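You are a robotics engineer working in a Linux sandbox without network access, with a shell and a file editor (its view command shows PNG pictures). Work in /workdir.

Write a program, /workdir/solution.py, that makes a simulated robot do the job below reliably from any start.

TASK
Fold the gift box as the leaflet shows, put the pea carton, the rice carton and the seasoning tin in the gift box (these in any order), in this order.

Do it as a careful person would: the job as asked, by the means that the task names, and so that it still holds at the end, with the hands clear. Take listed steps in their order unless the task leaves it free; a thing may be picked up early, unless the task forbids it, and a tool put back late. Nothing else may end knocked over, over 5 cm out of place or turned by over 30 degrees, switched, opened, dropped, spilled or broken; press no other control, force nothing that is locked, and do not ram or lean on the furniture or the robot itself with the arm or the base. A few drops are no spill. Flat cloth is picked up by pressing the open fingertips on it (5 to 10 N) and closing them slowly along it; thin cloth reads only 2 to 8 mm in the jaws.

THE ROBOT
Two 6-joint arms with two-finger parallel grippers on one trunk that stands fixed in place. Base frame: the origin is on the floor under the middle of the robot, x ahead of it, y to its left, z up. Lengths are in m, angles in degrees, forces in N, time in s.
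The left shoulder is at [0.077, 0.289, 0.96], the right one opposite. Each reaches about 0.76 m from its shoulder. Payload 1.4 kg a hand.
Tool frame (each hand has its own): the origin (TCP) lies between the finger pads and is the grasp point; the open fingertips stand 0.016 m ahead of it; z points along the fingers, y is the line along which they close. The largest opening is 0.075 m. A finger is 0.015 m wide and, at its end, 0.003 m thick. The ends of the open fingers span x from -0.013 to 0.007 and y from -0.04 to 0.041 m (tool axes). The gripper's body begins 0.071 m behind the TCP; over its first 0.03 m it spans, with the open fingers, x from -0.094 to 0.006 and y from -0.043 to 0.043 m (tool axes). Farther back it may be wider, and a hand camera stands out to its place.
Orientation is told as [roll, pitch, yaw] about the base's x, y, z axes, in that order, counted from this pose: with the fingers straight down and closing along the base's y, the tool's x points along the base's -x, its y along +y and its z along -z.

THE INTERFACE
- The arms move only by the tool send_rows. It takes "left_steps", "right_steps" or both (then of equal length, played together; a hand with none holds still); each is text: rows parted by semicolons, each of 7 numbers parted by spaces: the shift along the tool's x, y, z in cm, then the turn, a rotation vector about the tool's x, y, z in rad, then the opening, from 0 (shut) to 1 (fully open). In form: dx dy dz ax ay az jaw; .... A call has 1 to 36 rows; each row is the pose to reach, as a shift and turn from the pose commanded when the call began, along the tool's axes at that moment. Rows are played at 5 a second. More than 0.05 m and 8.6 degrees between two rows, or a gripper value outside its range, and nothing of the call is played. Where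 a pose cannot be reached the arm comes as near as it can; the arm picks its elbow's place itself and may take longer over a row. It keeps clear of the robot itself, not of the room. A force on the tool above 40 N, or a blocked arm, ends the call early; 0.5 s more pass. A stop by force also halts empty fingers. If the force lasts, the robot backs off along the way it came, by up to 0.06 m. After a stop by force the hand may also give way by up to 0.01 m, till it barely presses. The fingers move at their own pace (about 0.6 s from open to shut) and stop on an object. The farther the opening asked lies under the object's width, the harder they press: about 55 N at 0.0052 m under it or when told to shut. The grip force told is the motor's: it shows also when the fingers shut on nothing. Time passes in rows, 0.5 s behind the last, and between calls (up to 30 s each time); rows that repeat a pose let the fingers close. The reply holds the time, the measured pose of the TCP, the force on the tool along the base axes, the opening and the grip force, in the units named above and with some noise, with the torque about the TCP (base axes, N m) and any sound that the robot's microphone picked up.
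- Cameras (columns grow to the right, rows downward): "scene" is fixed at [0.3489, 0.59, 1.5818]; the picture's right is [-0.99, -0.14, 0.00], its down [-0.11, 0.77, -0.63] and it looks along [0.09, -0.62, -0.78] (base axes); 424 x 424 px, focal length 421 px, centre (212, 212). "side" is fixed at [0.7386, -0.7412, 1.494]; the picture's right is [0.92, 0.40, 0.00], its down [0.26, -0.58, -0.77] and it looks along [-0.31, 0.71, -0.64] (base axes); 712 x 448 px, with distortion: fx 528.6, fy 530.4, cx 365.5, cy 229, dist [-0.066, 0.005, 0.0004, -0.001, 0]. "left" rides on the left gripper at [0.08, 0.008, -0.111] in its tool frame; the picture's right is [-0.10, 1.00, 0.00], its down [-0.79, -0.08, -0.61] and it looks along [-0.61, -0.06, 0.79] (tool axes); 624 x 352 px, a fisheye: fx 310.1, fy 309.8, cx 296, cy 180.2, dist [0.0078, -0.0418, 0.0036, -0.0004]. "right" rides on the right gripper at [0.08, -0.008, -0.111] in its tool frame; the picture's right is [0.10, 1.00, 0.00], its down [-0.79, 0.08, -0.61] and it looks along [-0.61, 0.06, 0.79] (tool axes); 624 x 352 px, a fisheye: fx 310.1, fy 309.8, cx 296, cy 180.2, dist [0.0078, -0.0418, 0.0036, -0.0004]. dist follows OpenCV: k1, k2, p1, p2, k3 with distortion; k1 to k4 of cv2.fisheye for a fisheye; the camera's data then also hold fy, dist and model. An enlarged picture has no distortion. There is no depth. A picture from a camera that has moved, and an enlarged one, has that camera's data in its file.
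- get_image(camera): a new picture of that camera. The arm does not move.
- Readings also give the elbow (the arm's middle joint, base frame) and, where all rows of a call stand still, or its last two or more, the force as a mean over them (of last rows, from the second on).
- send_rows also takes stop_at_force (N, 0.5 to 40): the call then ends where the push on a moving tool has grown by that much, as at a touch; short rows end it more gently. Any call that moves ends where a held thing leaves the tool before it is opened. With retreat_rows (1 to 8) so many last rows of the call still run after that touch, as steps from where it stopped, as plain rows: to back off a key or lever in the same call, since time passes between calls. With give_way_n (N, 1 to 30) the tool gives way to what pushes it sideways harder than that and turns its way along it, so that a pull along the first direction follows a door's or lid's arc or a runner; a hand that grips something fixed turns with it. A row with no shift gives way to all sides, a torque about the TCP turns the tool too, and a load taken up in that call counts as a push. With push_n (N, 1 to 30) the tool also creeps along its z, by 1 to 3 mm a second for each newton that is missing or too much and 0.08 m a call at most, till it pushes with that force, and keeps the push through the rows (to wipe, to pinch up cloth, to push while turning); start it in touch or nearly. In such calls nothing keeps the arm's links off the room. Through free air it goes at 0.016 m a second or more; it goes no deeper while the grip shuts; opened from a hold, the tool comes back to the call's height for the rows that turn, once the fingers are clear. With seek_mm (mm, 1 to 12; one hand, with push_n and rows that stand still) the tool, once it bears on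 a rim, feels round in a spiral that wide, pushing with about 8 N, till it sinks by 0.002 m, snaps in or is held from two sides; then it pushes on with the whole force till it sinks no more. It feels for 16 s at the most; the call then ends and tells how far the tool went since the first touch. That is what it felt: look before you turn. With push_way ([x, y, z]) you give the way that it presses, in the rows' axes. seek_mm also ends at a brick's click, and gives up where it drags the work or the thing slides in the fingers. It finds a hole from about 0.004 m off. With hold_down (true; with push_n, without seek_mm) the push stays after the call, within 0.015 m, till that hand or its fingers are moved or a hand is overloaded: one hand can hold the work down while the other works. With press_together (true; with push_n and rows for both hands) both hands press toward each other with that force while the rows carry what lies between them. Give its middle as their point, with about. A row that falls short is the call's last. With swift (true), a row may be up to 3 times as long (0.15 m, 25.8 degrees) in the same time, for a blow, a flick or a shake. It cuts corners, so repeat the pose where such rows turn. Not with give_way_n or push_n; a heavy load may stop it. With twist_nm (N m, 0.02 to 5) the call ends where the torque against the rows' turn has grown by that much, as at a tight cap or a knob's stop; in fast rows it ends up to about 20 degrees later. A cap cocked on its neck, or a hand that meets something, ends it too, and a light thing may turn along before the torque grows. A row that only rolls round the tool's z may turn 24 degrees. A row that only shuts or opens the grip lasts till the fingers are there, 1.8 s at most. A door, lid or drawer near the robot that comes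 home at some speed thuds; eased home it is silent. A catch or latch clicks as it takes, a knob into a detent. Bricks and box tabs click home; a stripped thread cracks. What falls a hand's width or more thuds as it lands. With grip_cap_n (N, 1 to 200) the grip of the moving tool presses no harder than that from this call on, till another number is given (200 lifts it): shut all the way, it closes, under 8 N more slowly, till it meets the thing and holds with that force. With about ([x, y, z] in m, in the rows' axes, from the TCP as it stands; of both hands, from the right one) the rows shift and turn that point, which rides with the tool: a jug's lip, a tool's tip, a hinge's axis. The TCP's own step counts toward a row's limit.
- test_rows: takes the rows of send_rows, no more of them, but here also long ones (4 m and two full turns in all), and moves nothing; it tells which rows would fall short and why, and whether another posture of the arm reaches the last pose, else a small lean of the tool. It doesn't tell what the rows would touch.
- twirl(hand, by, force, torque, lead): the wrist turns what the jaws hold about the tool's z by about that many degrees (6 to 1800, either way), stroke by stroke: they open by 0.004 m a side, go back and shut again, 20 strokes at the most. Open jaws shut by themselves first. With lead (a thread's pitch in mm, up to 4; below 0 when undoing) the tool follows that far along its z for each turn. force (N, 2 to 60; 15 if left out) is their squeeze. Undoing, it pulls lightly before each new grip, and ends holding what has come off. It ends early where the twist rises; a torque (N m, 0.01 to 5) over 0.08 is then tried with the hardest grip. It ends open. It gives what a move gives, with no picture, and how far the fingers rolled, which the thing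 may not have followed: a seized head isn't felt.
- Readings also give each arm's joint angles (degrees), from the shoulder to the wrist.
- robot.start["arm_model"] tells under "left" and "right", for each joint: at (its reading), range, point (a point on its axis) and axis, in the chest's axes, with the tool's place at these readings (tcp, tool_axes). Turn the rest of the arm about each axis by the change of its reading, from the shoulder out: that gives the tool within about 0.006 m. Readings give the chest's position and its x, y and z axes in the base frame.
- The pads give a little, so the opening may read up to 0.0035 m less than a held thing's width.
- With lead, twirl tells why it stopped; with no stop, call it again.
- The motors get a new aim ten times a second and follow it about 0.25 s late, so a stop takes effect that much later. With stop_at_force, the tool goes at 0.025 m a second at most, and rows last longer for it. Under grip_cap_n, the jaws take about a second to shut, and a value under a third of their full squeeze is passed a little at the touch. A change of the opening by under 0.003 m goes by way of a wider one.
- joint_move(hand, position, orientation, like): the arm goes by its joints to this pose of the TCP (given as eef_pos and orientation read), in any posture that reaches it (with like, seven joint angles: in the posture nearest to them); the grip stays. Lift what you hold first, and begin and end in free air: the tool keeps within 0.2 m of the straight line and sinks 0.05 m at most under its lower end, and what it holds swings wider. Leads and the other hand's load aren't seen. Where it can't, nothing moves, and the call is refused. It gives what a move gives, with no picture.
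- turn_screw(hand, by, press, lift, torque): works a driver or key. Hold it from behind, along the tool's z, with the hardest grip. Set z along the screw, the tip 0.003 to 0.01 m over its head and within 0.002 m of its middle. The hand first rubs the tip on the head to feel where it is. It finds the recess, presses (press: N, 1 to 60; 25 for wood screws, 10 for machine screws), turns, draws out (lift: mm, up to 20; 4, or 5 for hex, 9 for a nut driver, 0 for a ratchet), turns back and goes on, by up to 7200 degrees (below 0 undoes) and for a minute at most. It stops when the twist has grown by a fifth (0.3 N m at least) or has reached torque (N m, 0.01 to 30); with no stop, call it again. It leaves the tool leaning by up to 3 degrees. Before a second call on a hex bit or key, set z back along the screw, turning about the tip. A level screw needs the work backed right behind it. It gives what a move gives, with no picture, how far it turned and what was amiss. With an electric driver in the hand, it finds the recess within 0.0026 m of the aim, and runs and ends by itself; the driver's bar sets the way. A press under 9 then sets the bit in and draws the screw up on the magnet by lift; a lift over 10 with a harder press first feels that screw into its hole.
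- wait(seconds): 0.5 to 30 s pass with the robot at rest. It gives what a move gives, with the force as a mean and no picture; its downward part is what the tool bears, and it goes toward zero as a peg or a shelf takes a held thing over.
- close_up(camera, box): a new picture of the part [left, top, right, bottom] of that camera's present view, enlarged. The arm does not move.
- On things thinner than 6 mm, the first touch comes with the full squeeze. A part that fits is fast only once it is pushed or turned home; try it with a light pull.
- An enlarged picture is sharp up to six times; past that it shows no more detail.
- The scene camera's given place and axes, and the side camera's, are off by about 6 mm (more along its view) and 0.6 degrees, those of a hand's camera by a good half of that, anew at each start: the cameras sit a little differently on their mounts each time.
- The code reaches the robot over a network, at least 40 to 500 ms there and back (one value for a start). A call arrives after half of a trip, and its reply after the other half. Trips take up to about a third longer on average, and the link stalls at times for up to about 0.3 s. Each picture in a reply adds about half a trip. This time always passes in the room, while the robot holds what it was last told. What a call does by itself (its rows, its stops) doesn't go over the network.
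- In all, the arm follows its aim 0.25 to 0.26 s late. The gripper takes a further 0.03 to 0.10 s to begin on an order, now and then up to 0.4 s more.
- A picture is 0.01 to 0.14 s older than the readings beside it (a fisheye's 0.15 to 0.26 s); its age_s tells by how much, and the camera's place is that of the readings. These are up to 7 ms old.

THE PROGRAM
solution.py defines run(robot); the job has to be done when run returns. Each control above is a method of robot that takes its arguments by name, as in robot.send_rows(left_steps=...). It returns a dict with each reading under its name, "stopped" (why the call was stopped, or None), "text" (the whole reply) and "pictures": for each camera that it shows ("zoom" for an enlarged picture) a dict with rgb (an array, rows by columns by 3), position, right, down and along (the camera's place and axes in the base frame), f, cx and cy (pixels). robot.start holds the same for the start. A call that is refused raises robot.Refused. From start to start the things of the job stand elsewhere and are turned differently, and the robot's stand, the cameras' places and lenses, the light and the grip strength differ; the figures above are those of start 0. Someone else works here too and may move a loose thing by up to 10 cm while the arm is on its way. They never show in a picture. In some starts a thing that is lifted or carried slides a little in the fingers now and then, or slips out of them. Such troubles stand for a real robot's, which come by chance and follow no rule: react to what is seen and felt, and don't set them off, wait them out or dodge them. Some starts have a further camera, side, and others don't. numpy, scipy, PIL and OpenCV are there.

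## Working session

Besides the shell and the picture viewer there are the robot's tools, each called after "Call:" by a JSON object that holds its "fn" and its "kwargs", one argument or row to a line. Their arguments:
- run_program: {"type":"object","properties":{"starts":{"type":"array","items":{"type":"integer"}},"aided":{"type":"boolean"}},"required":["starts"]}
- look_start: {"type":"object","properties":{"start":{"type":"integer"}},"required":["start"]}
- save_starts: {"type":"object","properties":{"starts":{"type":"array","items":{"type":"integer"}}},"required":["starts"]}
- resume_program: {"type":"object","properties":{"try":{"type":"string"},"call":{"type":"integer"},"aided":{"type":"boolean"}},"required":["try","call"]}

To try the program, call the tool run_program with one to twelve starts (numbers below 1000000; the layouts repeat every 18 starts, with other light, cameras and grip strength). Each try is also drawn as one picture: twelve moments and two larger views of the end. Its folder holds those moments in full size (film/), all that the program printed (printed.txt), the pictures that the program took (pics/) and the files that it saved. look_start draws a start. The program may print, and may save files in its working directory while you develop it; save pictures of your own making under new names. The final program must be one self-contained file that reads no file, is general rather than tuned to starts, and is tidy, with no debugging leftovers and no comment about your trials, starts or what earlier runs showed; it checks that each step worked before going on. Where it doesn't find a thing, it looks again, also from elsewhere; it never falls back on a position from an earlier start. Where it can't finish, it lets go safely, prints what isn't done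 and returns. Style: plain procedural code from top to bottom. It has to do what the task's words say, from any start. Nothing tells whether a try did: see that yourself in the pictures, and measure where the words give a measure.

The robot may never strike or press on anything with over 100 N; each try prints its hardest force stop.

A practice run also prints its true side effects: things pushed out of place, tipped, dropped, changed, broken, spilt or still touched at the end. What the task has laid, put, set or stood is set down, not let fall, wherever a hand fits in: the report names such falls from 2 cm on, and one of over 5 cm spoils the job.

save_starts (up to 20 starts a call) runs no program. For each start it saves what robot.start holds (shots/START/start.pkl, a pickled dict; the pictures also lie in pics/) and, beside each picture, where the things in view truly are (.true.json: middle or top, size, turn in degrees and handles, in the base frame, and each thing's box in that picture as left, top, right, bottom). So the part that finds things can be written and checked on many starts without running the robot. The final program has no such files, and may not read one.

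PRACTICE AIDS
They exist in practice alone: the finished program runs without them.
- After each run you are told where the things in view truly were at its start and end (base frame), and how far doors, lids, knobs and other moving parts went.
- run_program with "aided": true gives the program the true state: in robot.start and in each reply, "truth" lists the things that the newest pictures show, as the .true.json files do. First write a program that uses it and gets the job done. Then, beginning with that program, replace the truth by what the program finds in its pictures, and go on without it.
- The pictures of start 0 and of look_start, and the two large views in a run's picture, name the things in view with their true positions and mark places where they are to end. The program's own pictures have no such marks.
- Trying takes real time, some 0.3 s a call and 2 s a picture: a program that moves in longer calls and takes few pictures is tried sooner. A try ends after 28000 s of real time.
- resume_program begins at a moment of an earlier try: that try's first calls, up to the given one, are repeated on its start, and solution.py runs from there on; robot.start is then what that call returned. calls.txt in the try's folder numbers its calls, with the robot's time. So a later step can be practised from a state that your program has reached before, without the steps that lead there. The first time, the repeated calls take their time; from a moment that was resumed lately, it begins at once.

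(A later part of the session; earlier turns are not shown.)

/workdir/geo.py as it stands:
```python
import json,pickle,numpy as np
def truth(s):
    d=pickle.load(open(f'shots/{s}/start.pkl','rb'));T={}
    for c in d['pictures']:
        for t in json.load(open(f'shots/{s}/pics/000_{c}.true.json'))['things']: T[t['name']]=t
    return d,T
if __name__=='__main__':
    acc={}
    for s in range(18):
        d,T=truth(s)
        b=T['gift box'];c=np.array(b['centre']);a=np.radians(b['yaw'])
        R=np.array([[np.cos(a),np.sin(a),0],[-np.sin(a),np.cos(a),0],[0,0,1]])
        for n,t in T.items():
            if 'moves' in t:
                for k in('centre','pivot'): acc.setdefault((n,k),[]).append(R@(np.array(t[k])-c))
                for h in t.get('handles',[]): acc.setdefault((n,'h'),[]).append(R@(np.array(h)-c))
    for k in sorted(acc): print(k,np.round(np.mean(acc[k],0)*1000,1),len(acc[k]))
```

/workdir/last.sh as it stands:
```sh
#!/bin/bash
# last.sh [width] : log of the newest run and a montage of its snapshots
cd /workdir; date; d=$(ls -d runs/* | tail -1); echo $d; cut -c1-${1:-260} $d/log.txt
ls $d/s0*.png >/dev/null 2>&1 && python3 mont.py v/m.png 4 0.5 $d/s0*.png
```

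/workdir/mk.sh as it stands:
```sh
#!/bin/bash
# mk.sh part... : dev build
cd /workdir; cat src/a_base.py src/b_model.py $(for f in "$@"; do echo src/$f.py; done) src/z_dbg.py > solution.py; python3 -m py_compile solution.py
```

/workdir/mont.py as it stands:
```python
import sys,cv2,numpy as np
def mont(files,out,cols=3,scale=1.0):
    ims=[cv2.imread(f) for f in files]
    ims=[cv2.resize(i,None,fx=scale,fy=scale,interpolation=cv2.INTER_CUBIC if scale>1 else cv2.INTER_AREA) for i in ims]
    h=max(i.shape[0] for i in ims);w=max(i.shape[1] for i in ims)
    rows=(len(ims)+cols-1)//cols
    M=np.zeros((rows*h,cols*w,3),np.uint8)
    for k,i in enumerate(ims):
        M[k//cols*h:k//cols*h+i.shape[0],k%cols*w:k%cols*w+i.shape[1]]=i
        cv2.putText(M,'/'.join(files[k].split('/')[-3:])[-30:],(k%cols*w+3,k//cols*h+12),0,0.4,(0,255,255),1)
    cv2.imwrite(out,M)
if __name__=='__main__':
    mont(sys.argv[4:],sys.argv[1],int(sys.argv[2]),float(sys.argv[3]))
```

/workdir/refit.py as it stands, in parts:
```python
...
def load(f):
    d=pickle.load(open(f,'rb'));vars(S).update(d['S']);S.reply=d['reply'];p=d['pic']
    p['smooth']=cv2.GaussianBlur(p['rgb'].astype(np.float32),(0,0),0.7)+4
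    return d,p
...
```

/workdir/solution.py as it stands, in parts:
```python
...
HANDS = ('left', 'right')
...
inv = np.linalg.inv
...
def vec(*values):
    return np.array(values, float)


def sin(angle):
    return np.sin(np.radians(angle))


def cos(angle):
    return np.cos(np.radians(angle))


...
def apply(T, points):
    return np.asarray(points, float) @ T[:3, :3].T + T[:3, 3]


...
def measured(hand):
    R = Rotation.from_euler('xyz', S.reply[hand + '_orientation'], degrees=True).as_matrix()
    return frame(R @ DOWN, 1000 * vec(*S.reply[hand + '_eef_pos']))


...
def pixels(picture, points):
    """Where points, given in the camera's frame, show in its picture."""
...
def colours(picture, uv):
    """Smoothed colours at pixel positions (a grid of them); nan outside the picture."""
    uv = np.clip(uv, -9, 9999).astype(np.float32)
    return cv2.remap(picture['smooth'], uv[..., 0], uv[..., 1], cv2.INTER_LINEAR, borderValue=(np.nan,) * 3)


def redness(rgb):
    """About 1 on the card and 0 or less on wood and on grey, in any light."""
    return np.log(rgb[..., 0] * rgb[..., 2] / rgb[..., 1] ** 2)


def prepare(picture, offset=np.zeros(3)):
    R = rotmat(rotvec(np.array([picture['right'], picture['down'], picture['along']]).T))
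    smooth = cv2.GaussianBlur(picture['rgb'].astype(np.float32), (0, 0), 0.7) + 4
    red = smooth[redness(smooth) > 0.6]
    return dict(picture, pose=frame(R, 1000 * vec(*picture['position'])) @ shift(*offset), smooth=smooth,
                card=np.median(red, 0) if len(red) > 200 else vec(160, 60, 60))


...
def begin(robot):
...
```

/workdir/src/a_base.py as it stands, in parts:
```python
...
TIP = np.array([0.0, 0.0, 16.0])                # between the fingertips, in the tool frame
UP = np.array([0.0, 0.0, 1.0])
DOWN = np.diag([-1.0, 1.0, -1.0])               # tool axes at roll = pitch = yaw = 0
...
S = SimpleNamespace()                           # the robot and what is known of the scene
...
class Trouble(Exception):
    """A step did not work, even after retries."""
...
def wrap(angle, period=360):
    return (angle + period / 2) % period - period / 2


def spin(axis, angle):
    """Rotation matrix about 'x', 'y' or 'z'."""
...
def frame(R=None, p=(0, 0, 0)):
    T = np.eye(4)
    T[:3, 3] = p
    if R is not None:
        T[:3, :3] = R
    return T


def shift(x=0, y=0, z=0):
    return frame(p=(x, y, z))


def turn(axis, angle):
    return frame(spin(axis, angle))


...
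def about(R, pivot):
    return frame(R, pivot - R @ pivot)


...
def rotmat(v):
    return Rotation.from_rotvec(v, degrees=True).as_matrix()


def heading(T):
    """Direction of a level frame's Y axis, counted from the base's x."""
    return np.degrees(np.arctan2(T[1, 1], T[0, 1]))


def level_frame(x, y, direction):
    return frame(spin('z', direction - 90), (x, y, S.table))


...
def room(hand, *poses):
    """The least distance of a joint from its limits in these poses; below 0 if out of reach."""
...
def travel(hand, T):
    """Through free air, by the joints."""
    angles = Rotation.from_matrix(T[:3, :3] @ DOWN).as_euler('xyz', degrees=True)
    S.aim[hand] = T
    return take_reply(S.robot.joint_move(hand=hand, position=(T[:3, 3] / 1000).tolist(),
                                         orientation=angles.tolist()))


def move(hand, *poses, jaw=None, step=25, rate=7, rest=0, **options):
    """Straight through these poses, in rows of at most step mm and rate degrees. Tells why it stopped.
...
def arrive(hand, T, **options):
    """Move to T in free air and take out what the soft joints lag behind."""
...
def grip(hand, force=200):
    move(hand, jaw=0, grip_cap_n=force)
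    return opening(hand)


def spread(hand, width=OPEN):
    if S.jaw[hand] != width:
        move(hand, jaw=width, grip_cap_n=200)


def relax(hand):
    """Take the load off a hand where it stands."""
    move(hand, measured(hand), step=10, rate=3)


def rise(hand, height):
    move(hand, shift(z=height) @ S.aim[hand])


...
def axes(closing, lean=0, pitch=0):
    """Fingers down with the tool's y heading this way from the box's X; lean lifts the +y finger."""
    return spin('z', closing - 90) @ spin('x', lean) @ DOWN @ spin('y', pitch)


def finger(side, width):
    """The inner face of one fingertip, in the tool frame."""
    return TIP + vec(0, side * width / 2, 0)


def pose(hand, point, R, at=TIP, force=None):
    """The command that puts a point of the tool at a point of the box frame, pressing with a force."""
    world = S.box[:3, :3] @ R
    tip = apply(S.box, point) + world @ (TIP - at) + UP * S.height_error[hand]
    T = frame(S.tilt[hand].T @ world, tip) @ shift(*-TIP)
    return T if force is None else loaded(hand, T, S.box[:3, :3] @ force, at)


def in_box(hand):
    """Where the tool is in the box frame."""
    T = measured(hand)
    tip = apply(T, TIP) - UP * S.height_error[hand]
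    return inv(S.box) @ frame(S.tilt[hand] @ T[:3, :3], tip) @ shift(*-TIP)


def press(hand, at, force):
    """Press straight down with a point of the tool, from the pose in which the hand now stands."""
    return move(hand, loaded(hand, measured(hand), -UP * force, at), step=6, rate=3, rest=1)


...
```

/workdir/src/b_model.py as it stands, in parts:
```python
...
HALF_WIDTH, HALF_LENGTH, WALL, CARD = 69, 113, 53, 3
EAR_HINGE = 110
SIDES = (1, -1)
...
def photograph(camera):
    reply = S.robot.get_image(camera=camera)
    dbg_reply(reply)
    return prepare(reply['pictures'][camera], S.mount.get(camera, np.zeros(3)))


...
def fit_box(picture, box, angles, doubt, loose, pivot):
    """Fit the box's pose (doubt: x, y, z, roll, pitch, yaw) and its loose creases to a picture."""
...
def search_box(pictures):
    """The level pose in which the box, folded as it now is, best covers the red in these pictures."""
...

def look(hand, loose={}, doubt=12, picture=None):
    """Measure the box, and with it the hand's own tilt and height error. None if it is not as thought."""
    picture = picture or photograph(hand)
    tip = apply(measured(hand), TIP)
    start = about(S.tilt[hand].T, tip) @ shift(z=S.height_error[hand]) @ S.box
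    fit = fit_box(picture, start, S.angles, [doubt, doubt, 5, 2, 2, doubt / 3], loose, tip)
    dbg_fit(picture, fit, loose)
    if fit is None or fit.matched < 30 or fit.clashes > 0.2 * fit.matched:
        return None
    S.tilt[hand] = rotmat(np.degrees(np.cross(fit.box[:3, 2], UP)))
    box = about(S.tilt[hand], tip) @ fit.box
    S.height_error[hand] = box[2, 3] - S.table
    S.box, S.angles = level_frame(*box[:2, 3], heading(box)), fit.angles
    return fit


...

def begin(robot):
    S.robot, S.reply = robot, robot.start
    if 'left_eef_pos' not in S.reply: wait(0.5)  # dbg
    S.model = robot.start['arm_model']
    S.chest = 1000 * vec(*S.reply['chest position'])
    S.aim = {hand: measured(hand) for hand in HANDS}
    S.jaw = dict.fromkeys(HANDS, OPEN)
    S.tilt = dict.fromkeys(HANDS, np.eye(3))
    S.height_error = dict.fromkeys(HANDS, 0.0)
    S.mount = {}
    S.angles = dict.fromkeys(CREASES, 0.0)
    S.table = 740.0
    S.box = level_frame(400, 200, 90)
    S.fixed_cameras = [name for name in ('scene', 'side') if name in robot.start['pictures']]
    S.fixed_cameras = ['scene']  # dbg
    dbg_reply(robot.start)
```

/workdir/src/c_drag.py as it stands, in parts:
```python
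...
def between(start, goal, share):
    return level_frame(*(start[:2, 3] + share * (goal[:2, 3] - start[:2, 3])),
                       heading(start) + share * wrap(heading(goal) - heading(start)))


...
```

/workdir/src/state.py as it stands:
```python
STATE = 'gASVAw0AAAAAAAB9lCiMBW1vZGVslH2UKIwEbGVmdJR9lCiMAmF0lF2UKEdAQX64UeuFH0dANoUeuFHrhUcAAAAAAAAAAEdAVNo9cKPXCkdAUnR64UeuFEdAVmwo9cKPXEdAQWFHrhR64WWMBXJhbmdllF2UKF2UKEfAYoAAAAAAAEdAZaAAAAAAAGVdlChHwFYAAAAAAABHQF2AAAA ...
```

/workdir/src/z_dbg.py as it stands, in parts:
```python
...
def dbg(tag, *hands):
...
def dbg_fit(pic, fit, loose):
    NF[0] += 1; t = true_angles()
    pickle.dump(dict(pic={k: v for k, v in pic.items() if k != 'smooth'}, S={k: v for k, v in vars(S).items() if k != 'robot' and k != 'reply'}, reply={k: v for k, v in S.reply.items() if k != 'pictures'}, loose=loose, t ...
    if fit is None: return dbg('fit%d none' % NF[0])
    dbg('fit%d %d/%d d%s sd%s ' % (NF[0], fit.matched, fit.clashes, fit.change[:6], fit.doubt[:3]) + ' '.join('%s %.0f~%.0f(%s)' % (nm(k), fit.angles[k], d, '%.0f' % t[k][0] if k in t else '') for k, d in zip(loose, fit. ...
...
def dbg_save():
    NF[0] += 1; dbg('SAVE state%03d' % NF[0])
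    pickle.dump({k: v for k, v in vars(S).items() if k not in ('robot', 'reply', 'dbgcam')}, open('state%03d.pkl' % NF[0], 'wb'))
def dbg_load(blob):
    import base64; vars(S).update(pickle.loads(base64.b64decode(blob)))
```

View /workdir/v/b.png

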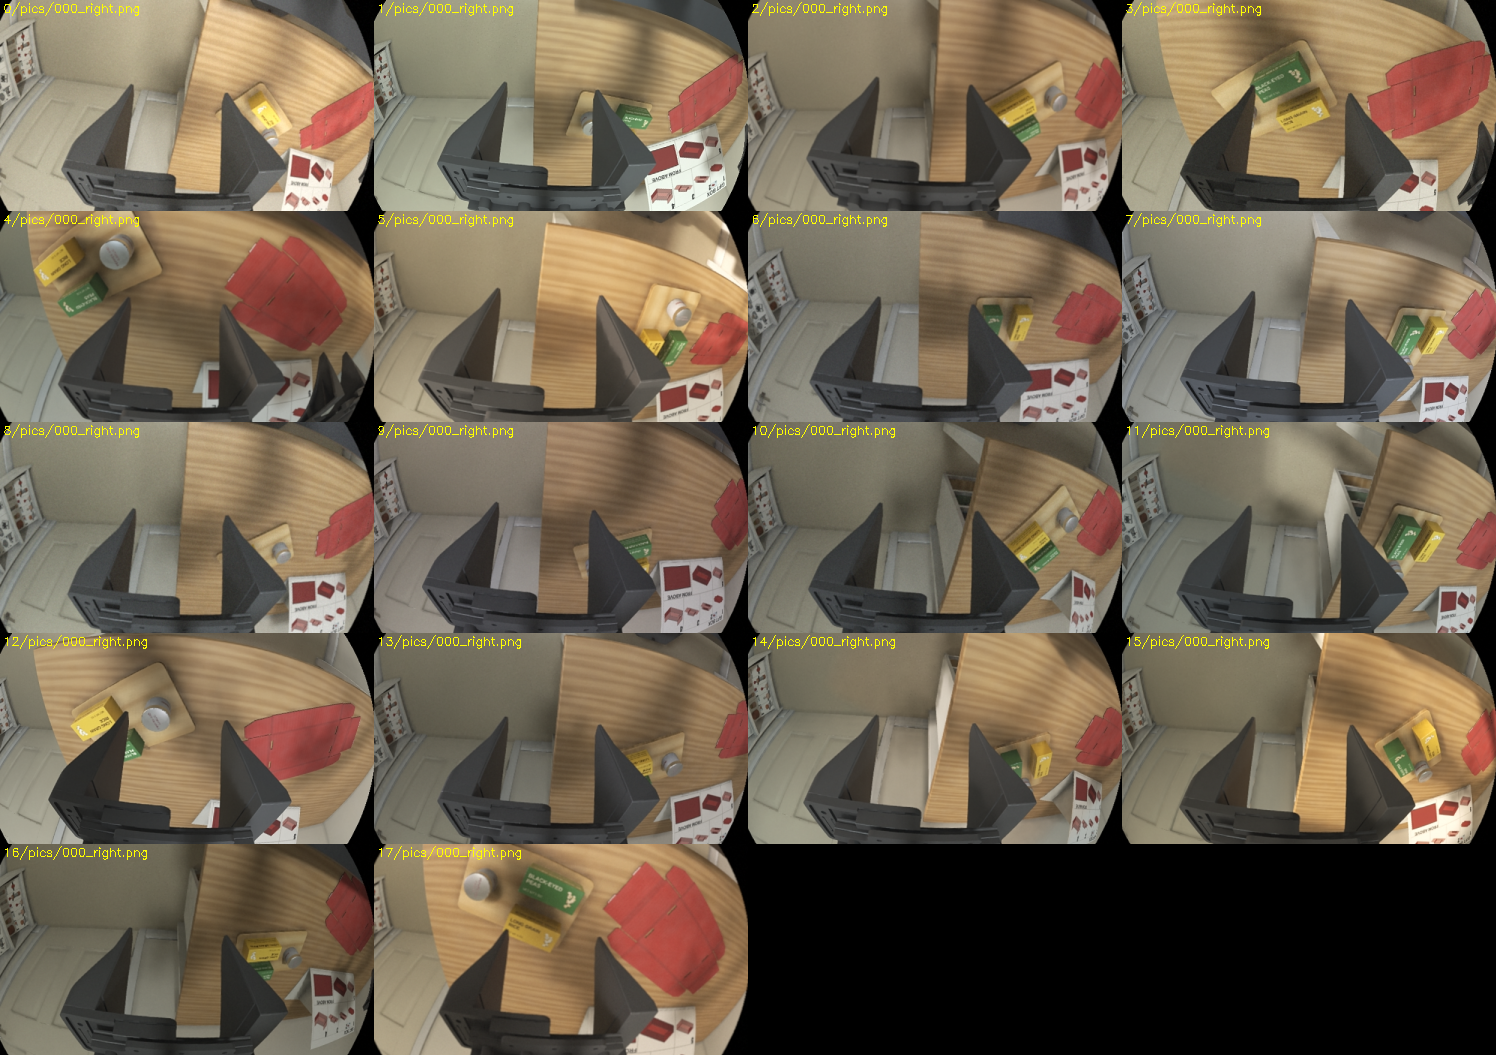

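```bash
cd /workdir && python3 - <<'E'
import cv2,numpy as np
out=[]
for s,c,(x,y) in ((4,'right',(50,0)),(12,'right',(100,30)),(17,'right',(120,0)),(3,'right',(340-170,50)),(4,'left',(0,10)),(5,'right',(400,100))):
    im=cv2.imread(f'shots/{s}/pics/000_{c}.png')[y:y+190,x:x+220]
    f=cv2.GaussianBlur(im.astype(np.float32),(0,0),.7)+4
    B,G,R=[np.log(f[...,i]) for i in range(3)]
    g=lambda a,lo,hi:cv2.applyColorMap(np.clip((a-lo)/(hi-lo)*255,0,255).astype(np.uint8),cv2.COLORMAP_JET)
    out.append(np.vstack([im,g(R+B-2*G,-1.8,1),g(B-R,-1.8,0.6),g(R-G,-1,1)]))
cv2.imwrite('v/a.png',cv2.resize(np.hstack(out),None,fx=1.2,fy=1.2))
E
```

```text
(no output)
```

View /workdir/v/a.png

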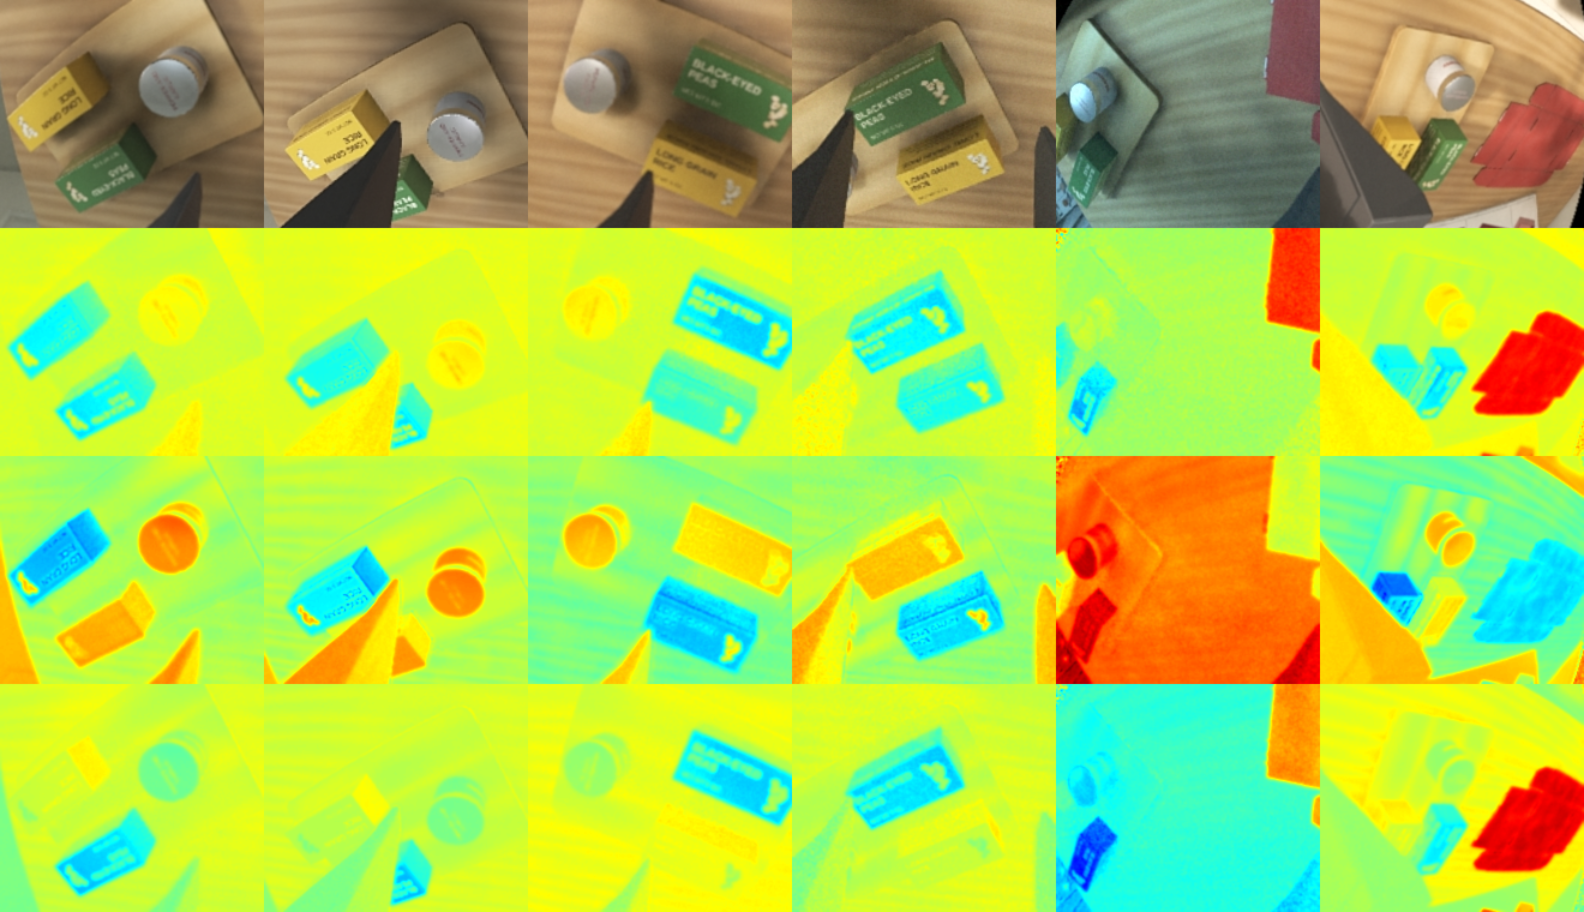

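```bash
cd /workdir && cat > t10.py <<'E'
import sys;sys.path.insert(0,'/workdir')
from geo import truth
import warnings;warnings.simplefilter('ignore')
import solution as m,numpy as np,json
from solution import *
np.set_printoptions(precision=2)
acc={}
for s in range(18):
    d,T=truth(s)
    class R: start=d
    m.begin(R)
    for c in ('scene','side','right','left'):
        p=prepare(d['pictures'][c]); L=np.log(p['smooth']); ch=np.dstack([L[...,0]-L[...,1],L[...,2]-L[...,1]])
        x,y=np.meshgrid(np.arange(310,520,10),np.arange(-300,500,10))
        rgb=colours(p,pixels(p,apply(inv(p['pose']),np.dstack([x,y,0*x+740.])))).reshape(-1,3)
        rgb=rgb[~np.isnan(rgb[:,0])]; r=redness(rgb); 
        cc=np.log(rgb[:,[0,2]]/rgb[:,1:2]); ok=r<0.3
        wood=np.median(cc[ok],0)
        acc.setdefault(('wood',c),[]).append(wood)
        acc.setdefault(('red',c),[]).append(np.median(cc[r>0.6],0)-wood)
        if c in('left','right'): continue
        for t in json.load(open(f'shots/{s}/pics/000_{c}.true.json'))['things']:
            if 'box' in t and t['name'] in('pea carton','rice carton','seasoning tin'):
                l,tp,rr,b=t['box']; w,h=(rr-l)//4,(b-tp)//4
                acc.setdefault((t['name'],c),[]).append(np.median(ch[tp+h:b-h,l+w:rr-w].reshape(-1,2),0)-wood)
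for k,v in sorted(acc.items()):
    v=np.array(v); print(k,len(v),np.nanmedian(v,0),np.nanpercentile(v,[0,15,85,100],0).T.ravel())
d,T=truth(6)
for c,pts in(('left',[(218,146),(113,268),(195,305),(381,130),(497,255),(400,290),(135,330),(480,315)]),):
    class R: start=d
    m.begin(R);p=prepare(d['pictures'][c]);V=inv(measured(c))@p['pose']
    cv2.imwrite('v/a.png',cv2.resize(np.hstack([d['pictures'][k]['rgb'][...,::-1] for k in HANDS]),None,fx=1.3,fy=1.3))
    for u,v in pts:
        q=vec((u+.5-p['cx'])/p['f'],(v+.5-p['cy'])/p['f']);th=np.linalg.norm(q);ray=V[:3,:3]@np.r_[q/th*np.sin(th),np.cos(th)]
        print((u,v),V[:3,3]+ray*(6-V[0,3])/ray[0])
E
python3 t10.py
```

```text
('pea carton', 'scene') 17 [-0.33 -0.12] [-0.46 -0.43 -0.21 -0.16 -0.24 -0.17 -0.03  0.26]
('pea carton', 'side') 16 [-0.4 -0.1] [-0.47 -0.45 -0.35 -0.31 -0.26 -0.14 -0.06  0.11]
('red', 'left') 18 [0.56 0.23] [0.54 0.55 0.58 0.6  0.22 0.22 0.24 0.25]
('red', 'right') 18 [0.55 0.24] [0.51 0.53 0.57 0.6  0.19 0.23 0.25 0.26]
('red', 'scene') 18 [0.58 0.19] [0.55 0.57 0.62 0.67 0.02 0.14 0.22 0.24]
('red', 'side') 18 [0.56 0.22] [ 0.53  0.55  0.61  0.73 -0.01  0.19  0.24  0.25]
('rice carton', 'scene') 18 [-0.   -0.46] [-0.2  -0.05  0.07  0.13 -0.73 -0.54 -0.33  0.28]
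('rice carton', 'side') 17 [-0.04 -0.46] [-0.16 -0.04  0.02  0.12 -0.74 -0.52 -0.38  0.23]
('seasoning tin', 'scene') 18 [-0.12  0.2 ] [-0.16 -0.14 -0.09 -0.03  0.07  0.14  0.25  0.28]
('seasoning tin', 'side') 15 [-0.16  0.26] [-0.21 -0.17 -0.12 -0.06  0.07  0.19  0.3   0.34]
('wood', 'left') 18 [ 0.18 -0.31] [-0.18  0.15  0.22  0.24 -0.42 -0.37 -0.25 -0.12]
('wood', 'right') 18 [ 0.18 -0.31] [ 0.14  0.15  0.22  0.23 -0.42 -0.36 -0.28 -0.26]
('wood', 'scene') 18 [ 0.16 -0.28] [ 0.06  0.11  0.19  0.2  -0.36 -0.32 -0.23 -0.07]
('wood', 'side') 18 [ 0.17 -0.3 ] [-0.1   0.14  0.2   0.24 -0.4  -0.35 -0.24  0.  ]
(218, 146) [  6.   -37.63  17.89]
(113, 268) [  6.   -63.15 -56.13]
(195, 305) [  6.   -28.05 -68.58]
(381, 130) [ 6.   42.71 20.24]
(497, 255) [  6.    64.21 -60.55]
(400, 290) [  6.    29.49 -66.98]
(135, 330) [  6.   -45.54 -78.46]
(480, 315) [  6.    50.21 -79.21]
```

View /workdir/v/a.png

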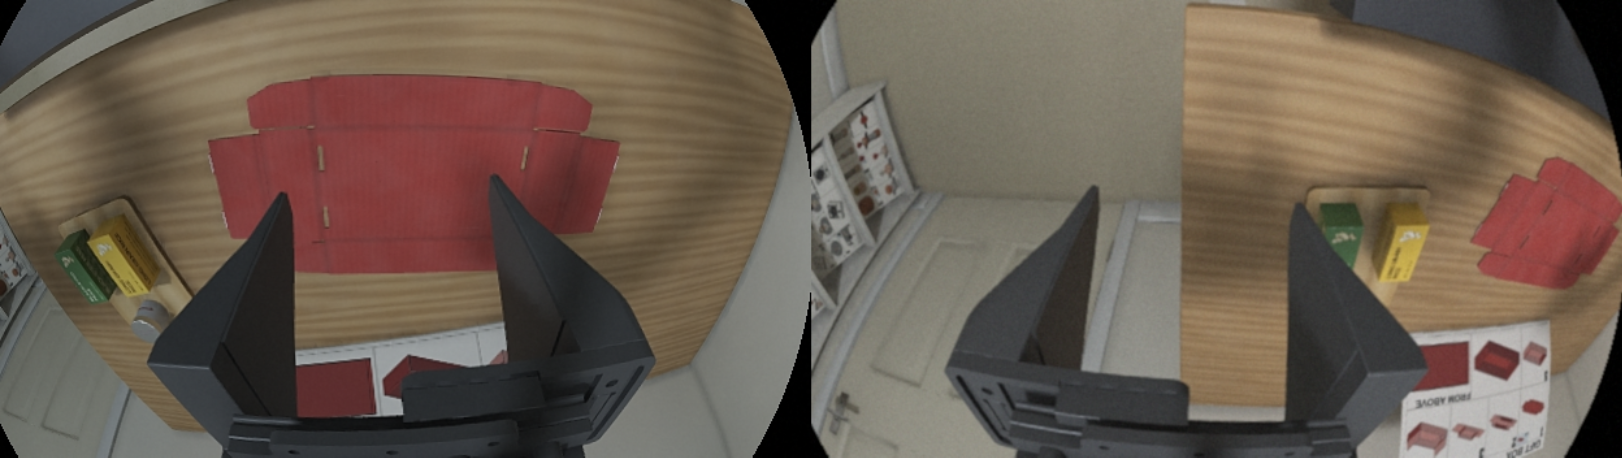

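```bash
cd /workdir && cp -r src src_ctx4 && python3 - <<'E'
s=open('src/b_model.py').read()
i=s.index("def look(hand"); j=s.index("def begin(")
s=s[:i]+'''def look(hand, loose={}, guesses=[{}], doubt=12, picture=None):
    """Measure the box, and with it the hand's own tilt and height error. None if it is not as thought.

    loose tells how unsure some crease angles are; guesses are other angles to begin from."""
    picture = picture or photograph(hand)
    tip = apply(measured(hand), TIP)
    start = about(S.tilt[hand].T, tip) @ shift(z=S.height_error[hand]) @ S.box
    fits = [fit_box(picture, start, {**S.angles, **guess}, [doubt, doubt, 5, 2, 2, doubt / 3], loose, tip)
            for guess in guesses]
    fit = max(filter(None, fits), key=lambda fit: fit.matched - 3 * fit.clashes, default=None)
    dbg_fit(picture, fit, loose)
    if fit is None or fit.matched < 30 or fit.clashes > 0.2 * fit.matched:
        return None
    S.tilt[hand] = rotmat(np.degrees(np.cross(fit.box[:3, 2], UP)))
    box = about(S.tilt[hand], tip) @ fit.box
    S.height_error[hand] = box[2, 3] - S.table
    S.box, S.angles = level_frame(*box[:2, 3], heading(box)), fit.angles
    return fit


def find_box(hand, loose={}, guesses=[{}]):
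    """Look for the box afresh, with the fixed cameras too."""
    picture = photograph(hand)
    box = search_box([picture] + [photograph(camera) for camera in S.fixed_cameras])
    if box is None:
        return None
    S.box = level_frame(*box[:2, 3], heading(S.box) + wrap(heading(box) - heading(S.box), 180))
    return look(hand, loose, guesses, 20, picture)


def apart(a, b):
    """How far the ends of the box lie apart in two poses."""
    ends = [(0, HALF_LENGTH * e, 0) for e in SIDES]
    return np.linalg.norm(apply(a, ends) - apply(b, ends), axis=1).max()


def sight(hand, spot, R, loose={}, guesses=[{}]):
    """Hold the hand over this spot of the box and measure the box from there."""
    for lift in (0, 0, 50, 25):
        expected = S.box
        travel(hand, pose(hand, spot + UP * lift, R))
        if (look(hand, loose, guesses) or find_box(hand, loose, guesses)) and apart(expected, S.box) < 40:
            return
    raise Trouble('the box cannot be made out')


'''+s[j:]
open('src/b_model.py','w').write(s)
E
cat > src/e_ends.py <<'E'


# ---------------------------------------------------------------- moving the box by a wall

def swap_ends():
    """Count the box's sides and ends from the other end."""
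    S.box = S.box @ turn('z', 180)
    S.angles = {(name[0], *(-side for side in name[1:])): angle for name, angle in S.angles.items()}


def take_wall(hand, s, along, R, height=28):
    point = vec(s * (HALF_WIDTH + height / np.tan(np.radians(S.angles['wall', s]))), along, height)
    travel(hand, pose(hand, point, R, TIP + UP * 70))
    move(hand, pose(hand, point, R, TIP + UP * 35), jaw=50)
    arrive(hand, pose(hand, point, R), step=12)
    width = grip(hand)
    dbg('take', hand)
    if not 1 < width < 6:
        raise Trouble('the %s hand missed the wall' % hand)


def let_go(hand, width=30):
    relax(hand)
    spread(hand, width)
    move(hand, S.aim[hand] @ shift(z=-70))


def carry(*goals):
    """Slide the box through these poses by one long wall."""
    hand = 'left'
    path = [between(start, goal, share) for start, goal in zip([S.box, *goals], goals)
            for share in np.linspace(0, 1, int(abs(wrap(heading(goal) - heading(start))) / 7) + 2)[1:]]
    grasps = [(s, axes(closing)) for s in SIDES for closing in (0, 180) if S.angles['wall', s] > 60]
    s, R = max(grasps, key=lambda grasp: room(hand, *[box @ frame(grasp[1], (grasp[0] * HALF_WIDTH, 0, 45))
                                                     for box in [S.box, *path[::-4]]]))
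    spread(hand)
    sight(hand, vec(0, 0, 120), R, {('wall', 1): 3, ('wall', -1): 3})
    take_wall(hand, s, 0, R)
    held = inv(S.box) @ S.aim[hand]
    move(hand, *[box @ held for box in path], step=18)
    S.box = goals[-1]
    dbg('carried %d' % s, hand)
    let_go(hand)


def turn_round():
    carry(*[level_frame(S.turning_x, 310, direction) for direction in (130, 180, 225)], S.bench @ turn('z', 180))
    swap_ends()


def hold(s):
    """The right hand takes a long wall and keeps the box down while the left works on the other end."""
    travel('left', pose('left', vec(0, 200, 150), axes(90)))
    spread('right')
    sight('right', vec(s * 40, -190, 135), axes(180), {('wall', 1): 3, ('wall', -1): 3})
    take_wall('right', s, -60, axes(180, 0, -35))
    press('right', TIP, 8)
    dbg('held', 'right')


def release():
    let_go('right')
    travel('right', frame(spin('z', 45) @ DOWN, (330, -130, S.table + 210)))


# ---------------------------------------------------------------- the ears and the ends

def look_at_end(loose, guesses=[{}]):
    spread('left')
    sight('left', vec(0, 140, 110), axes(90), {('wall', 1): 3, ('wall', -1): 3, **loose}, guesses)


def fold_ear(s, peak=160):
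    hand, closing, lever, height = 'left', 90 - 90 * s, 42, 31
    angle = S.angles['ear', s, 1]
    hinge, at = vec(s * HALF_WIDTH, EAR_HINGE, height), TIP - vec(s * lever, 0, 0)
    R = lambda a: axes(closing + s * a)
    leaning = hinge + vec(s * height / np.tan(np.radians(S.angles['wall', s])), 0, 0)
    travel(hand, pose(hand, leaning + UP * 60, R(angle), at))
    move(hand, pose(hand, leaning + UP * 30, R(angle), at), jaw=45)
    arrive(hand, pose(hand, leaning, R(angle), at), step=12)
    grip(hand)
    dbg('ear', hand)
    move(hand, *[pose(hand, hinge, R(a), at) for a in np.linspace(angle, peak, int((peak - angle) / 6.5) + 2)], rest=1)
    dbg('ear over', hand, 'right')
    move(hand, *[pose(hand, hinge, R(a), at) for a in np.linspace(peak, 90, 12)])
    spread(hand, 25)
    rise(hand, 70)
    S.angles['ear', s, 1] = 80


def fold_ears():
    ears = [('ear', s, 1) for s in SIDES]
    look_at_end(dict.fromkeys(ears, 6))
    for s in SIDES:
        for _ in range(3):
            if S.angles['ear', s, 1] > 65:
                break
            fold_ear(s)
            look_at_end(dict.fromkeys(ears, 6), [{('ear', s, 1): angle} for angle in (80, 40, 0)])
    if min(S.angles[ear] for ear in ears) <= 65:
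        raise Trouble('an ear does not stay in')


def roll_end():
    hand = 'left'

    def lead(y, z, lean, width=0, force=(0, 0)):
        return pose(hand, vec(0, y, z), axes(90, -lean, -max(0, lean - 25)), finger(-1, width), -vec(0, *force))

    spread(hand, 0)
    travel(hand, lead(255, 50, 42))
    move(hand, lead(250, 12, 42), step=15)
    down, held = measured('right'), S.aim['right']
    up = shift(z=16) @ about(rotmat(8 * S.box[:3, 0]), apply(down, TIP)) @ down
    move('right', down, up, step=12, rest=1)
    dbg('lifted', hand, 'right')
    move(hand, lead(200, 12, 42), step=12)
    dbg('under', hand, 'right')
    move('right', down, held, step=12)
    dbg('lowered', hand, 'right')
    move(hand, *[lead(HALF_LENGTH + r * cos(a), r * sin(a), lean, force=(push, 0))
                 for a, r, lean, push in ((20, 80, 42, 2), (35, 72, 40, 2), (50, 62, 35, 3), (70, 50, 22, 4), (84, 42, 10, 7))],
         step=10, rest=1)
    dbg('upright', hand)
    offset = apply(in_box(hand), TIP)[1] - (HALF_LENGTH + 4.5)
    S.box = S.box @ shift(y=offset)
    move(hand, lead(118, 55, 10, force=(4, 0)), lead(114, 75, 12, force=(3, 0)), step=8)
    dbg('up', hand)
    sweep = ((105, 33, 15, 0, 3), (125, 33, 18, 0, 3.5), (145, 33, 20, 55, 4), (170, 33, 15, 55, 4), (195, 33, 8, 52, 4), (220, 35, 0, 46, 4),
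             (235, 40, 0, 38, 3), (243, 46, 0, 34, 3))
    move(hand, *[lead(110 + r * cos(a), 56 + r * sin(a), lean, width, (push * sin(a), -push * cos(a))) for a, r, lean, width, push in sweep],
         jaw=[stage[3] for stage in sweep], step=6)
    dbg('swept', hand)
    move(hand, lead(109.5 - 11, 14, 0, 22), jaw=22, step=8)
    dbg('22', hand)
    move(hand, lead(109.5, 14, 0, 0), jaw=0, step=8, rest=3)
    dbg('squeezed', hand)
    S.box = S.box @ shift(y=apply(in_box(hand), TIP)[1] - 109.5)
    relax(hand)
    spread(hand, 30)
    rise(hand, 70)
    S.angles.update({(kind, 1): 90 for kind in ('end', 'top', 'inner')})
    S.angles.update({('ear', s, 1): 90 for s in SIDES})


def click_end():
    """Press the top of the double wall with both fingertips, over the tabs."""
    hand, R, at = 'left', axes(0), TIP - vec(3, 0, 0)
    travel(hand, pose(hand, vec(0, 108, 85), R, at))
    arrive(hand, pose(hand, vec(0, 108, 66), R, at), jaw=70)
    move(hand, *[pose(hand, vec(0, 108, 56), R, at, -UP * force) for force in (4, 10, 16, 20)], step=4, rest=1)
    dbg('top', hand)
    relax(hand)
    rise(hand, 60)
    dbg('done', hand)
E
cat > src/x2.py <<'E'


def run(robot):
    begin(robot); dbg_load(STATE)
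    S.bench, S.turning_x = level_frame(340, 235, 88), 310
    roll_end()
    click_end()
    release()
    turn_round()
    dbg_save()
    hold(1)
    fold_ears()
    dbg_save()
    roll_end()
    click_end()
    release()
    dbg('end', 'left')
    dbg_save()
E
./mk.sh c_drag d_walls e_ends state x2
```

```text
(no output)
```

Call:
{"fn": "resume_program", "kwargs": {
  "try": "033_start14",
  "call": 122,
  "aided": true
}}

```text
start 14: the program crashed; ended at 267 s after 39 calls; force stops 0; side effects: none; picture: runs/039_start14/film.png
truly, at the start (base frame, m): gift box middle [0.41, 0.142, 0.741], turned -94.0 degrees; pea carton middle [0.53, -0.313, 0.772], turned -153.0 degrees; gift box inside top [0.414, 0.142, 0.743], turned -94.0 degrees; rice carton middle [0.492, -0.238, 0.772], turned -153.0 degrees; seasoning tin middle [0.615, -0.223, 0.772], turned 117.0 degrees; gift box front wall middle [0.314, 0.149, 0.741], turned to 0.0 degrees (shut 90.0, open 0.0); gift box right front ear middle [0.306, 0.008, 0.741], turned to 0.0 degrees (shut 90.0, open 0.0); gift box right outer wall middle [0.401, 0.003, 0.741], turned to 0.0 degrees (shut 90.0, open 0.0); gift box right wall top middle [0.399, -0.027, 0.741], turned to 0.0 degrees (shut 90.0, open 0.0); gift box right inner wall middle [0.397, -0.056, 0.741], turned to 0.0 degrees (shut 90.0, open 0.0); gift box back wall middle [0.505, 0.136, 0.741], turned to 0.0 degrees (shut 90.0, open 0.0); gift box right back ear middle [0.495, -0.004, 0.741], turned to 0.0 degrees (shut 90.0, open 0.0); gift box left front ear middle [0.325, 0.289, 0.741], turned to 0.0 degrees (shut 90.0, open 0.0); gift box left outer wall middle [0.419, 0.282, 0.741], turned to 0.0 degrees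 (shut 90.0, open 0.0); gift box left wall top middle [0.421, 0.312, 0.741], turned to 0.0 degrees (shut 90.0, open 0.0); gift box left back ear middle [0.513, 0.277, 0.741], turned to 0.0 degrees (shut 90.0, open 0.0)
truly, at the end (base frame, m): gift box middle [0.325, 0.241, 0.742], turned -95.0 degrees; pea carton middle [0.53, -0.313, 0.772], turned -153.0 degrees; gift box inside top [0.329, 0.241, 0.743], turned -95.0 degrees; rice carton middle [0.492, -0.238, 0.772], turned -153.0 degrees; seasoning tin middle [0.615, -0.223, 0.772], turned 117.0 degrees; gift box left inner wall middle [0.341, 0.44, 0.742], turned to 1.1 degrees (shut 90.0, open 0.0); gift box left wall top middle [0.339, 0.411, 0.742], turned to 1.0 degrees (shut 90.0, open 0.0); gift box left front ear middle [0.263, 0.388, 0.767], turned to -1.0 degrees (shut 90.0, open 0.0); gift box left back ear middle [0.419, 0.373, 0.766], turned to -21.6 degrees (shut 90.0, open 0.0); gift box left outer wall middle [0.336, 0.381, 0.742], turned to -0.2 degrees (shut 90.0, open 0.0); gift box back wall middle [0.396, 0.236, 0.768], turned to 84.3 degrees (shut 90.0, open 0.0); gift box front wall middle [0.252, 0.247, 0.768], turned to 80.3 degrees (shut 90.0, open 0.0); gift box right wall top middle [0.313, 0.095, 0.785], turned to 49.9 degrees (shut 90.0, open 0.0); gift box right inner wall middle [0.315, 0.12, 0.798], turned to 60.3 degrees (shut 90.0, open 0.0); gift box right outer wall middle [0.315, 0.111, 0.762], turned to 49.4 degrees (shut 90.0, open 0.0); gift box right back ear middle [0.357, 0.125, 0.77], turned to 82.4 degrees (shut 90.0, open 0.0)
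truly, parts that move: gift box front wall turns from 90 (shut) to 0 (open) degrees: 0 at the start, 0 to 89.9 on the way, 80.3 at the end; gift box right front ear turns from 90 (shut) to 0 (open) degrees: 0 at the start, 0 to 90 on the way, 80.3 at the end; gift box right outer wall turns from 90 (shut) to 0 (open) degrees: 0 at the start, 0 to 90.5 on the way, 49.4 at the end; gift box right wall top turns from 90 (shut) to 0 (open) degrees: 0 at the start, -0.1 to 98.1 on the way, 49.9 at the end; gift box right inner wall turns from 90 (shut) to 0 (open) degrees: 0 at the start, 0 to 111.4 on the way, 60.3 at the end; gift box back wall turns from 90 (shut) to 0 (open) degrees: 0 at the start, 0 to 89.6 on the way, 84.3 at the end; gift box right back ear turns from 90 (shut) to 0 (open) degrees: 0 at the start, 0 to 90 on the way, 82.4 at the end; gift box left front ear turns from 90 (shut) to 0 (open) degrees: 0 at the start, -1.1 to 0 on the way, -1 at the end
Traceback (most recent call last):
  File "solution.py", line 867, in run
    hold(1)
    ~~~~^^^
  File "solution.py", line 754, in hold
    sight('right', vec(s * 40, -190, 135), axes(180), {('wall', 1): 3, ('wall', -1): 3})
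    ~~~~~^^^^^^^^^^^^^^^^^^^^^^^^^^^^^^^^^^^^^^^^^^^^^^^^^^^^^^^^^^^^^^^^^^^^^^^^^^^^^^^
  File "solution.py", line 559, in sight
    travel(hand, pose(hand, spot + UP * lift, R))
    ~~~~~~^^^^^^^^^^^^^^^^^^^^^^^^^^^^^^^^^^^^^^^
  File "solution.py", line 172, in travel
    return take_reply(S.robot.joint_move(hand=hand, position=(T[:3, 3] / 1000).tolist(),
                      ~~~~~~~~~~~~~~~~~~^^^^^^^^^^^^^^^^^^^^^^^^^^^^^^^^^^^^^^^^^^^^^^^^
Refused: it found no way there; nothing moved
```

```bash
cd /workdir && ./last.sh 300 | tail -n +6
```

```text
 218 upright | l tip [ -2.6 102.9  45.9] lean -13.9 F [2. 4. 1.] o0.0 g39 | box [346, 228, 741] h88 t0 e--?-22 e-+=90 e++=90 E+=90 t+=11 w-=85 w+=89
 220 up | l tip [ -2.  114.7  70.5] lean -11.6 F [ 2.  3. -2.] o0.0 g39 | box [345, 227, 742] h89 t0 e--?-22 e-+=90 e++=90 E+=90 t+=12 w-=84 w+=90
 225 swept | l tip [  0.3 109.1  18.5] lean 0.6 F [-2. -1.  4.] o33.9 g1 | box [345, 228, 741] h89 t0 e--?-22 e-+=90 e++=90 E+=89 i+=60 t+=98 w-=86 w+=89
   !! ['stopped in row 2 (left hand): the held thing left the tool; the commanded pose is now the measured one']
 226 22 | l tip [  0.4 107.4  18.5] lean -0.6 F [ 0. -0.  1.] o22.0 g0 | box [345, 229, 742] h88 t0 e--?-22 e-+=89 e++=90 E+=89 i+=88 t+=77 w-=86 w+=89
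 228 squeezed | l tip [  0.8 111.7  17.8] lean 0.5 F [-0. -1.  3.] o8.4 g52 | box [345, 228, 742] h88 t0 e--?-22 e-+=90 e++=90 E+=90 i+=111 t+=69 w-=86 w+=89
 238 top | l tip [ -1.5 110.7  58.4] lean -0.3 F [ 2.  0. 20.] o70.5 g0 | box [345, 229, 741] h88 t0 e--?-22 e-+=85 e++=87 E+=50 i+=68 t+=53 w-=87 w+=90
 242 done | l tip [ -3.2 110.3 114.2] lean -0.9 F [ 1.  0. -1.] o70.5 g0 | box [345, 229, 741] h88 t0 e--=-22 e-+=85 e++=87 E+=50 i+=60 t+=50 w-?87 w+=90
 248 fit1 98/4 d[-7.  -0.  10.3 -0.6  1.8  0.8] sd[1.9 2.8 2.5] w+ 87~2(80) w- 86~2(87)
 254 take | l tip [-71.2   0.6  27.5] lean 0.1 F [1. 0. 1.] o2.0 g52 | box [348, 229, 742] h88 t0 e--=-22 e-+=87 e++=80 E+=49 i+=60 t+=50 w-=90 w+=80
 260 carried -1 | l tip [-58.3   8.2  33.5] lean 4.2 F [1. 1. 4.] o2.0 g52 | box [325, 242, 746] h-95 t2 e--=-22 e-+=82 e++=80 E+=49 i+=60 t+=50 w-=84 w+=80
 264 SAVE state002
```

```bash
cd /workdir && python3 - <<'E'
s=open('src/e_ends.py').read()
i=s.index("    sweep = ("); j=s.index("    S.angles.update({(kind, 1)")
s=s[:i]+'''    sweep = ((105, 33, 15, 0, 3), (125, 33, 18, 0, 3.5), (145, 33, 20, 55, 4), (170, 33, 15, 55, 4), (195, 33, 8, 52, 4), (220, 35, 0, 46, 4),
             (235, 38, 0, 40, 3))
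    move(hand, *[lead(110 + r * cos(a), 56 + r * sin(a), lean, width, (push * sin(a), -push * cos(a))) for a, r, lean, width, push in sweep],
         jaw=[stage[3] for stage in sweep], step=6)
    dbg('swept', hand)
    move(hand, lead(109.5, 16, 0, force=(0, 6)), jaw=0, step=4, rest=3, grip_cap_n=14)
    dbg('squeezed', hand)
    S.box = S.box @ shift(y=apply(in_box(hand), TIP)[1] - 109.5)
    move(hand, lead(109.5, 12, 0, force=(0, 22)), jaw=0, step=5, rest=2)
    dbg('pushed', hand)
    move(hand, rest=4, grip_cap_n=8)
    dbg('eased', hand)
    move(hand, rest=4, grip_cap_n=4)
    dbg('eased', hand)
    spread(hand, 20)
    dbg('open', hand)
    relax(hand)
    rise(hand, 70)
    dbg('risen', hand)
'''+s[j:]
open('src/e_ends.py','w').write(s)
E
cat > src/x2.py <<'E'


def run(robot):
    begin(robot); dbg_load(STATE)
    S.bench, S.turning_x = level_frame(340, 235, 88), 310
    roll_end()
    click_end()
E
./mk.sh c_drag d_walls e_ends state x2; cat > t11.py <<'E'
import sys;sys.path.insert(0,'/workdir')
from geo import truth
import warnings;warnings.simplefilter('ignore')
import solution as m,numpy as np
from solution import *
d,T=truth(14)
class R: start=d
m.begin(R)
for B in ((330,235,85),(345,235,88),(345,265,88),(370,240,88)):
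  S.box=level_frame(*B)
  for s in SIDES:
    print(B,s,'look',[round(room('right',pose('right',vec(s*40,y,135),axes(180)))) for y in(-170,-190,-210,-240)],'hold',[[round(room('right',pose('right',vec(s*69,y,28),axes(180,0,p)),pose('right',vec(s*69,y,45),axes(180,0,p+8)),pose('right',vec(s*69,y,45),axes(180,0,p-8)),pose('right',vec(s*69,y,28),axes(180,0,p),TIP+UP*70))) for y in(-40,-55,-70)] for p in(-20,-28,-35)])
E
python3 t11.py
```

```text
(330, 235, 85) 1 look [-2, 7, 12, 18] hold [[-50, -50, -50], [-50, -50, 23], [27, 41, 46]]
(330, 235, 85) -1 look [13, 17, 20, 24] hold [[15, 27, 33], [43, 47, 50], [58, 61, 63]]
(345, 235, 88) 1 look [-50, 0, 8, 14] hold [[-50, -50, -50], [-50, -50, -50], [-50, 17, 37]]
(345, 235, 88) -1 look [11, 15, 19, 23] hold [[-50, 25, 31], [41, 45, 48], [56, 59, 61]]
(345, 265, 88) 1 look [-50, -50, -50, 8] hold [[-50, -50, -50], [-50, -50, -50], [-50, -50, -50]]
(345, 265, 88) -1 look [0, 8, 13, 19] hold [[-50, -50, -50], [26, 36, 41], [49, 53, 56]]
(370, 240, 88) 1 look [-50, -50, -50, 8] hold [[-50, -50, -50], [-50, -50, -50], [-50, -50, -50]]
(370, 240, 88) -1 look [5, 11, 15, 20] hold [[-50, -50, 24], [35, 40, 44], [52, 55, 58]]
```

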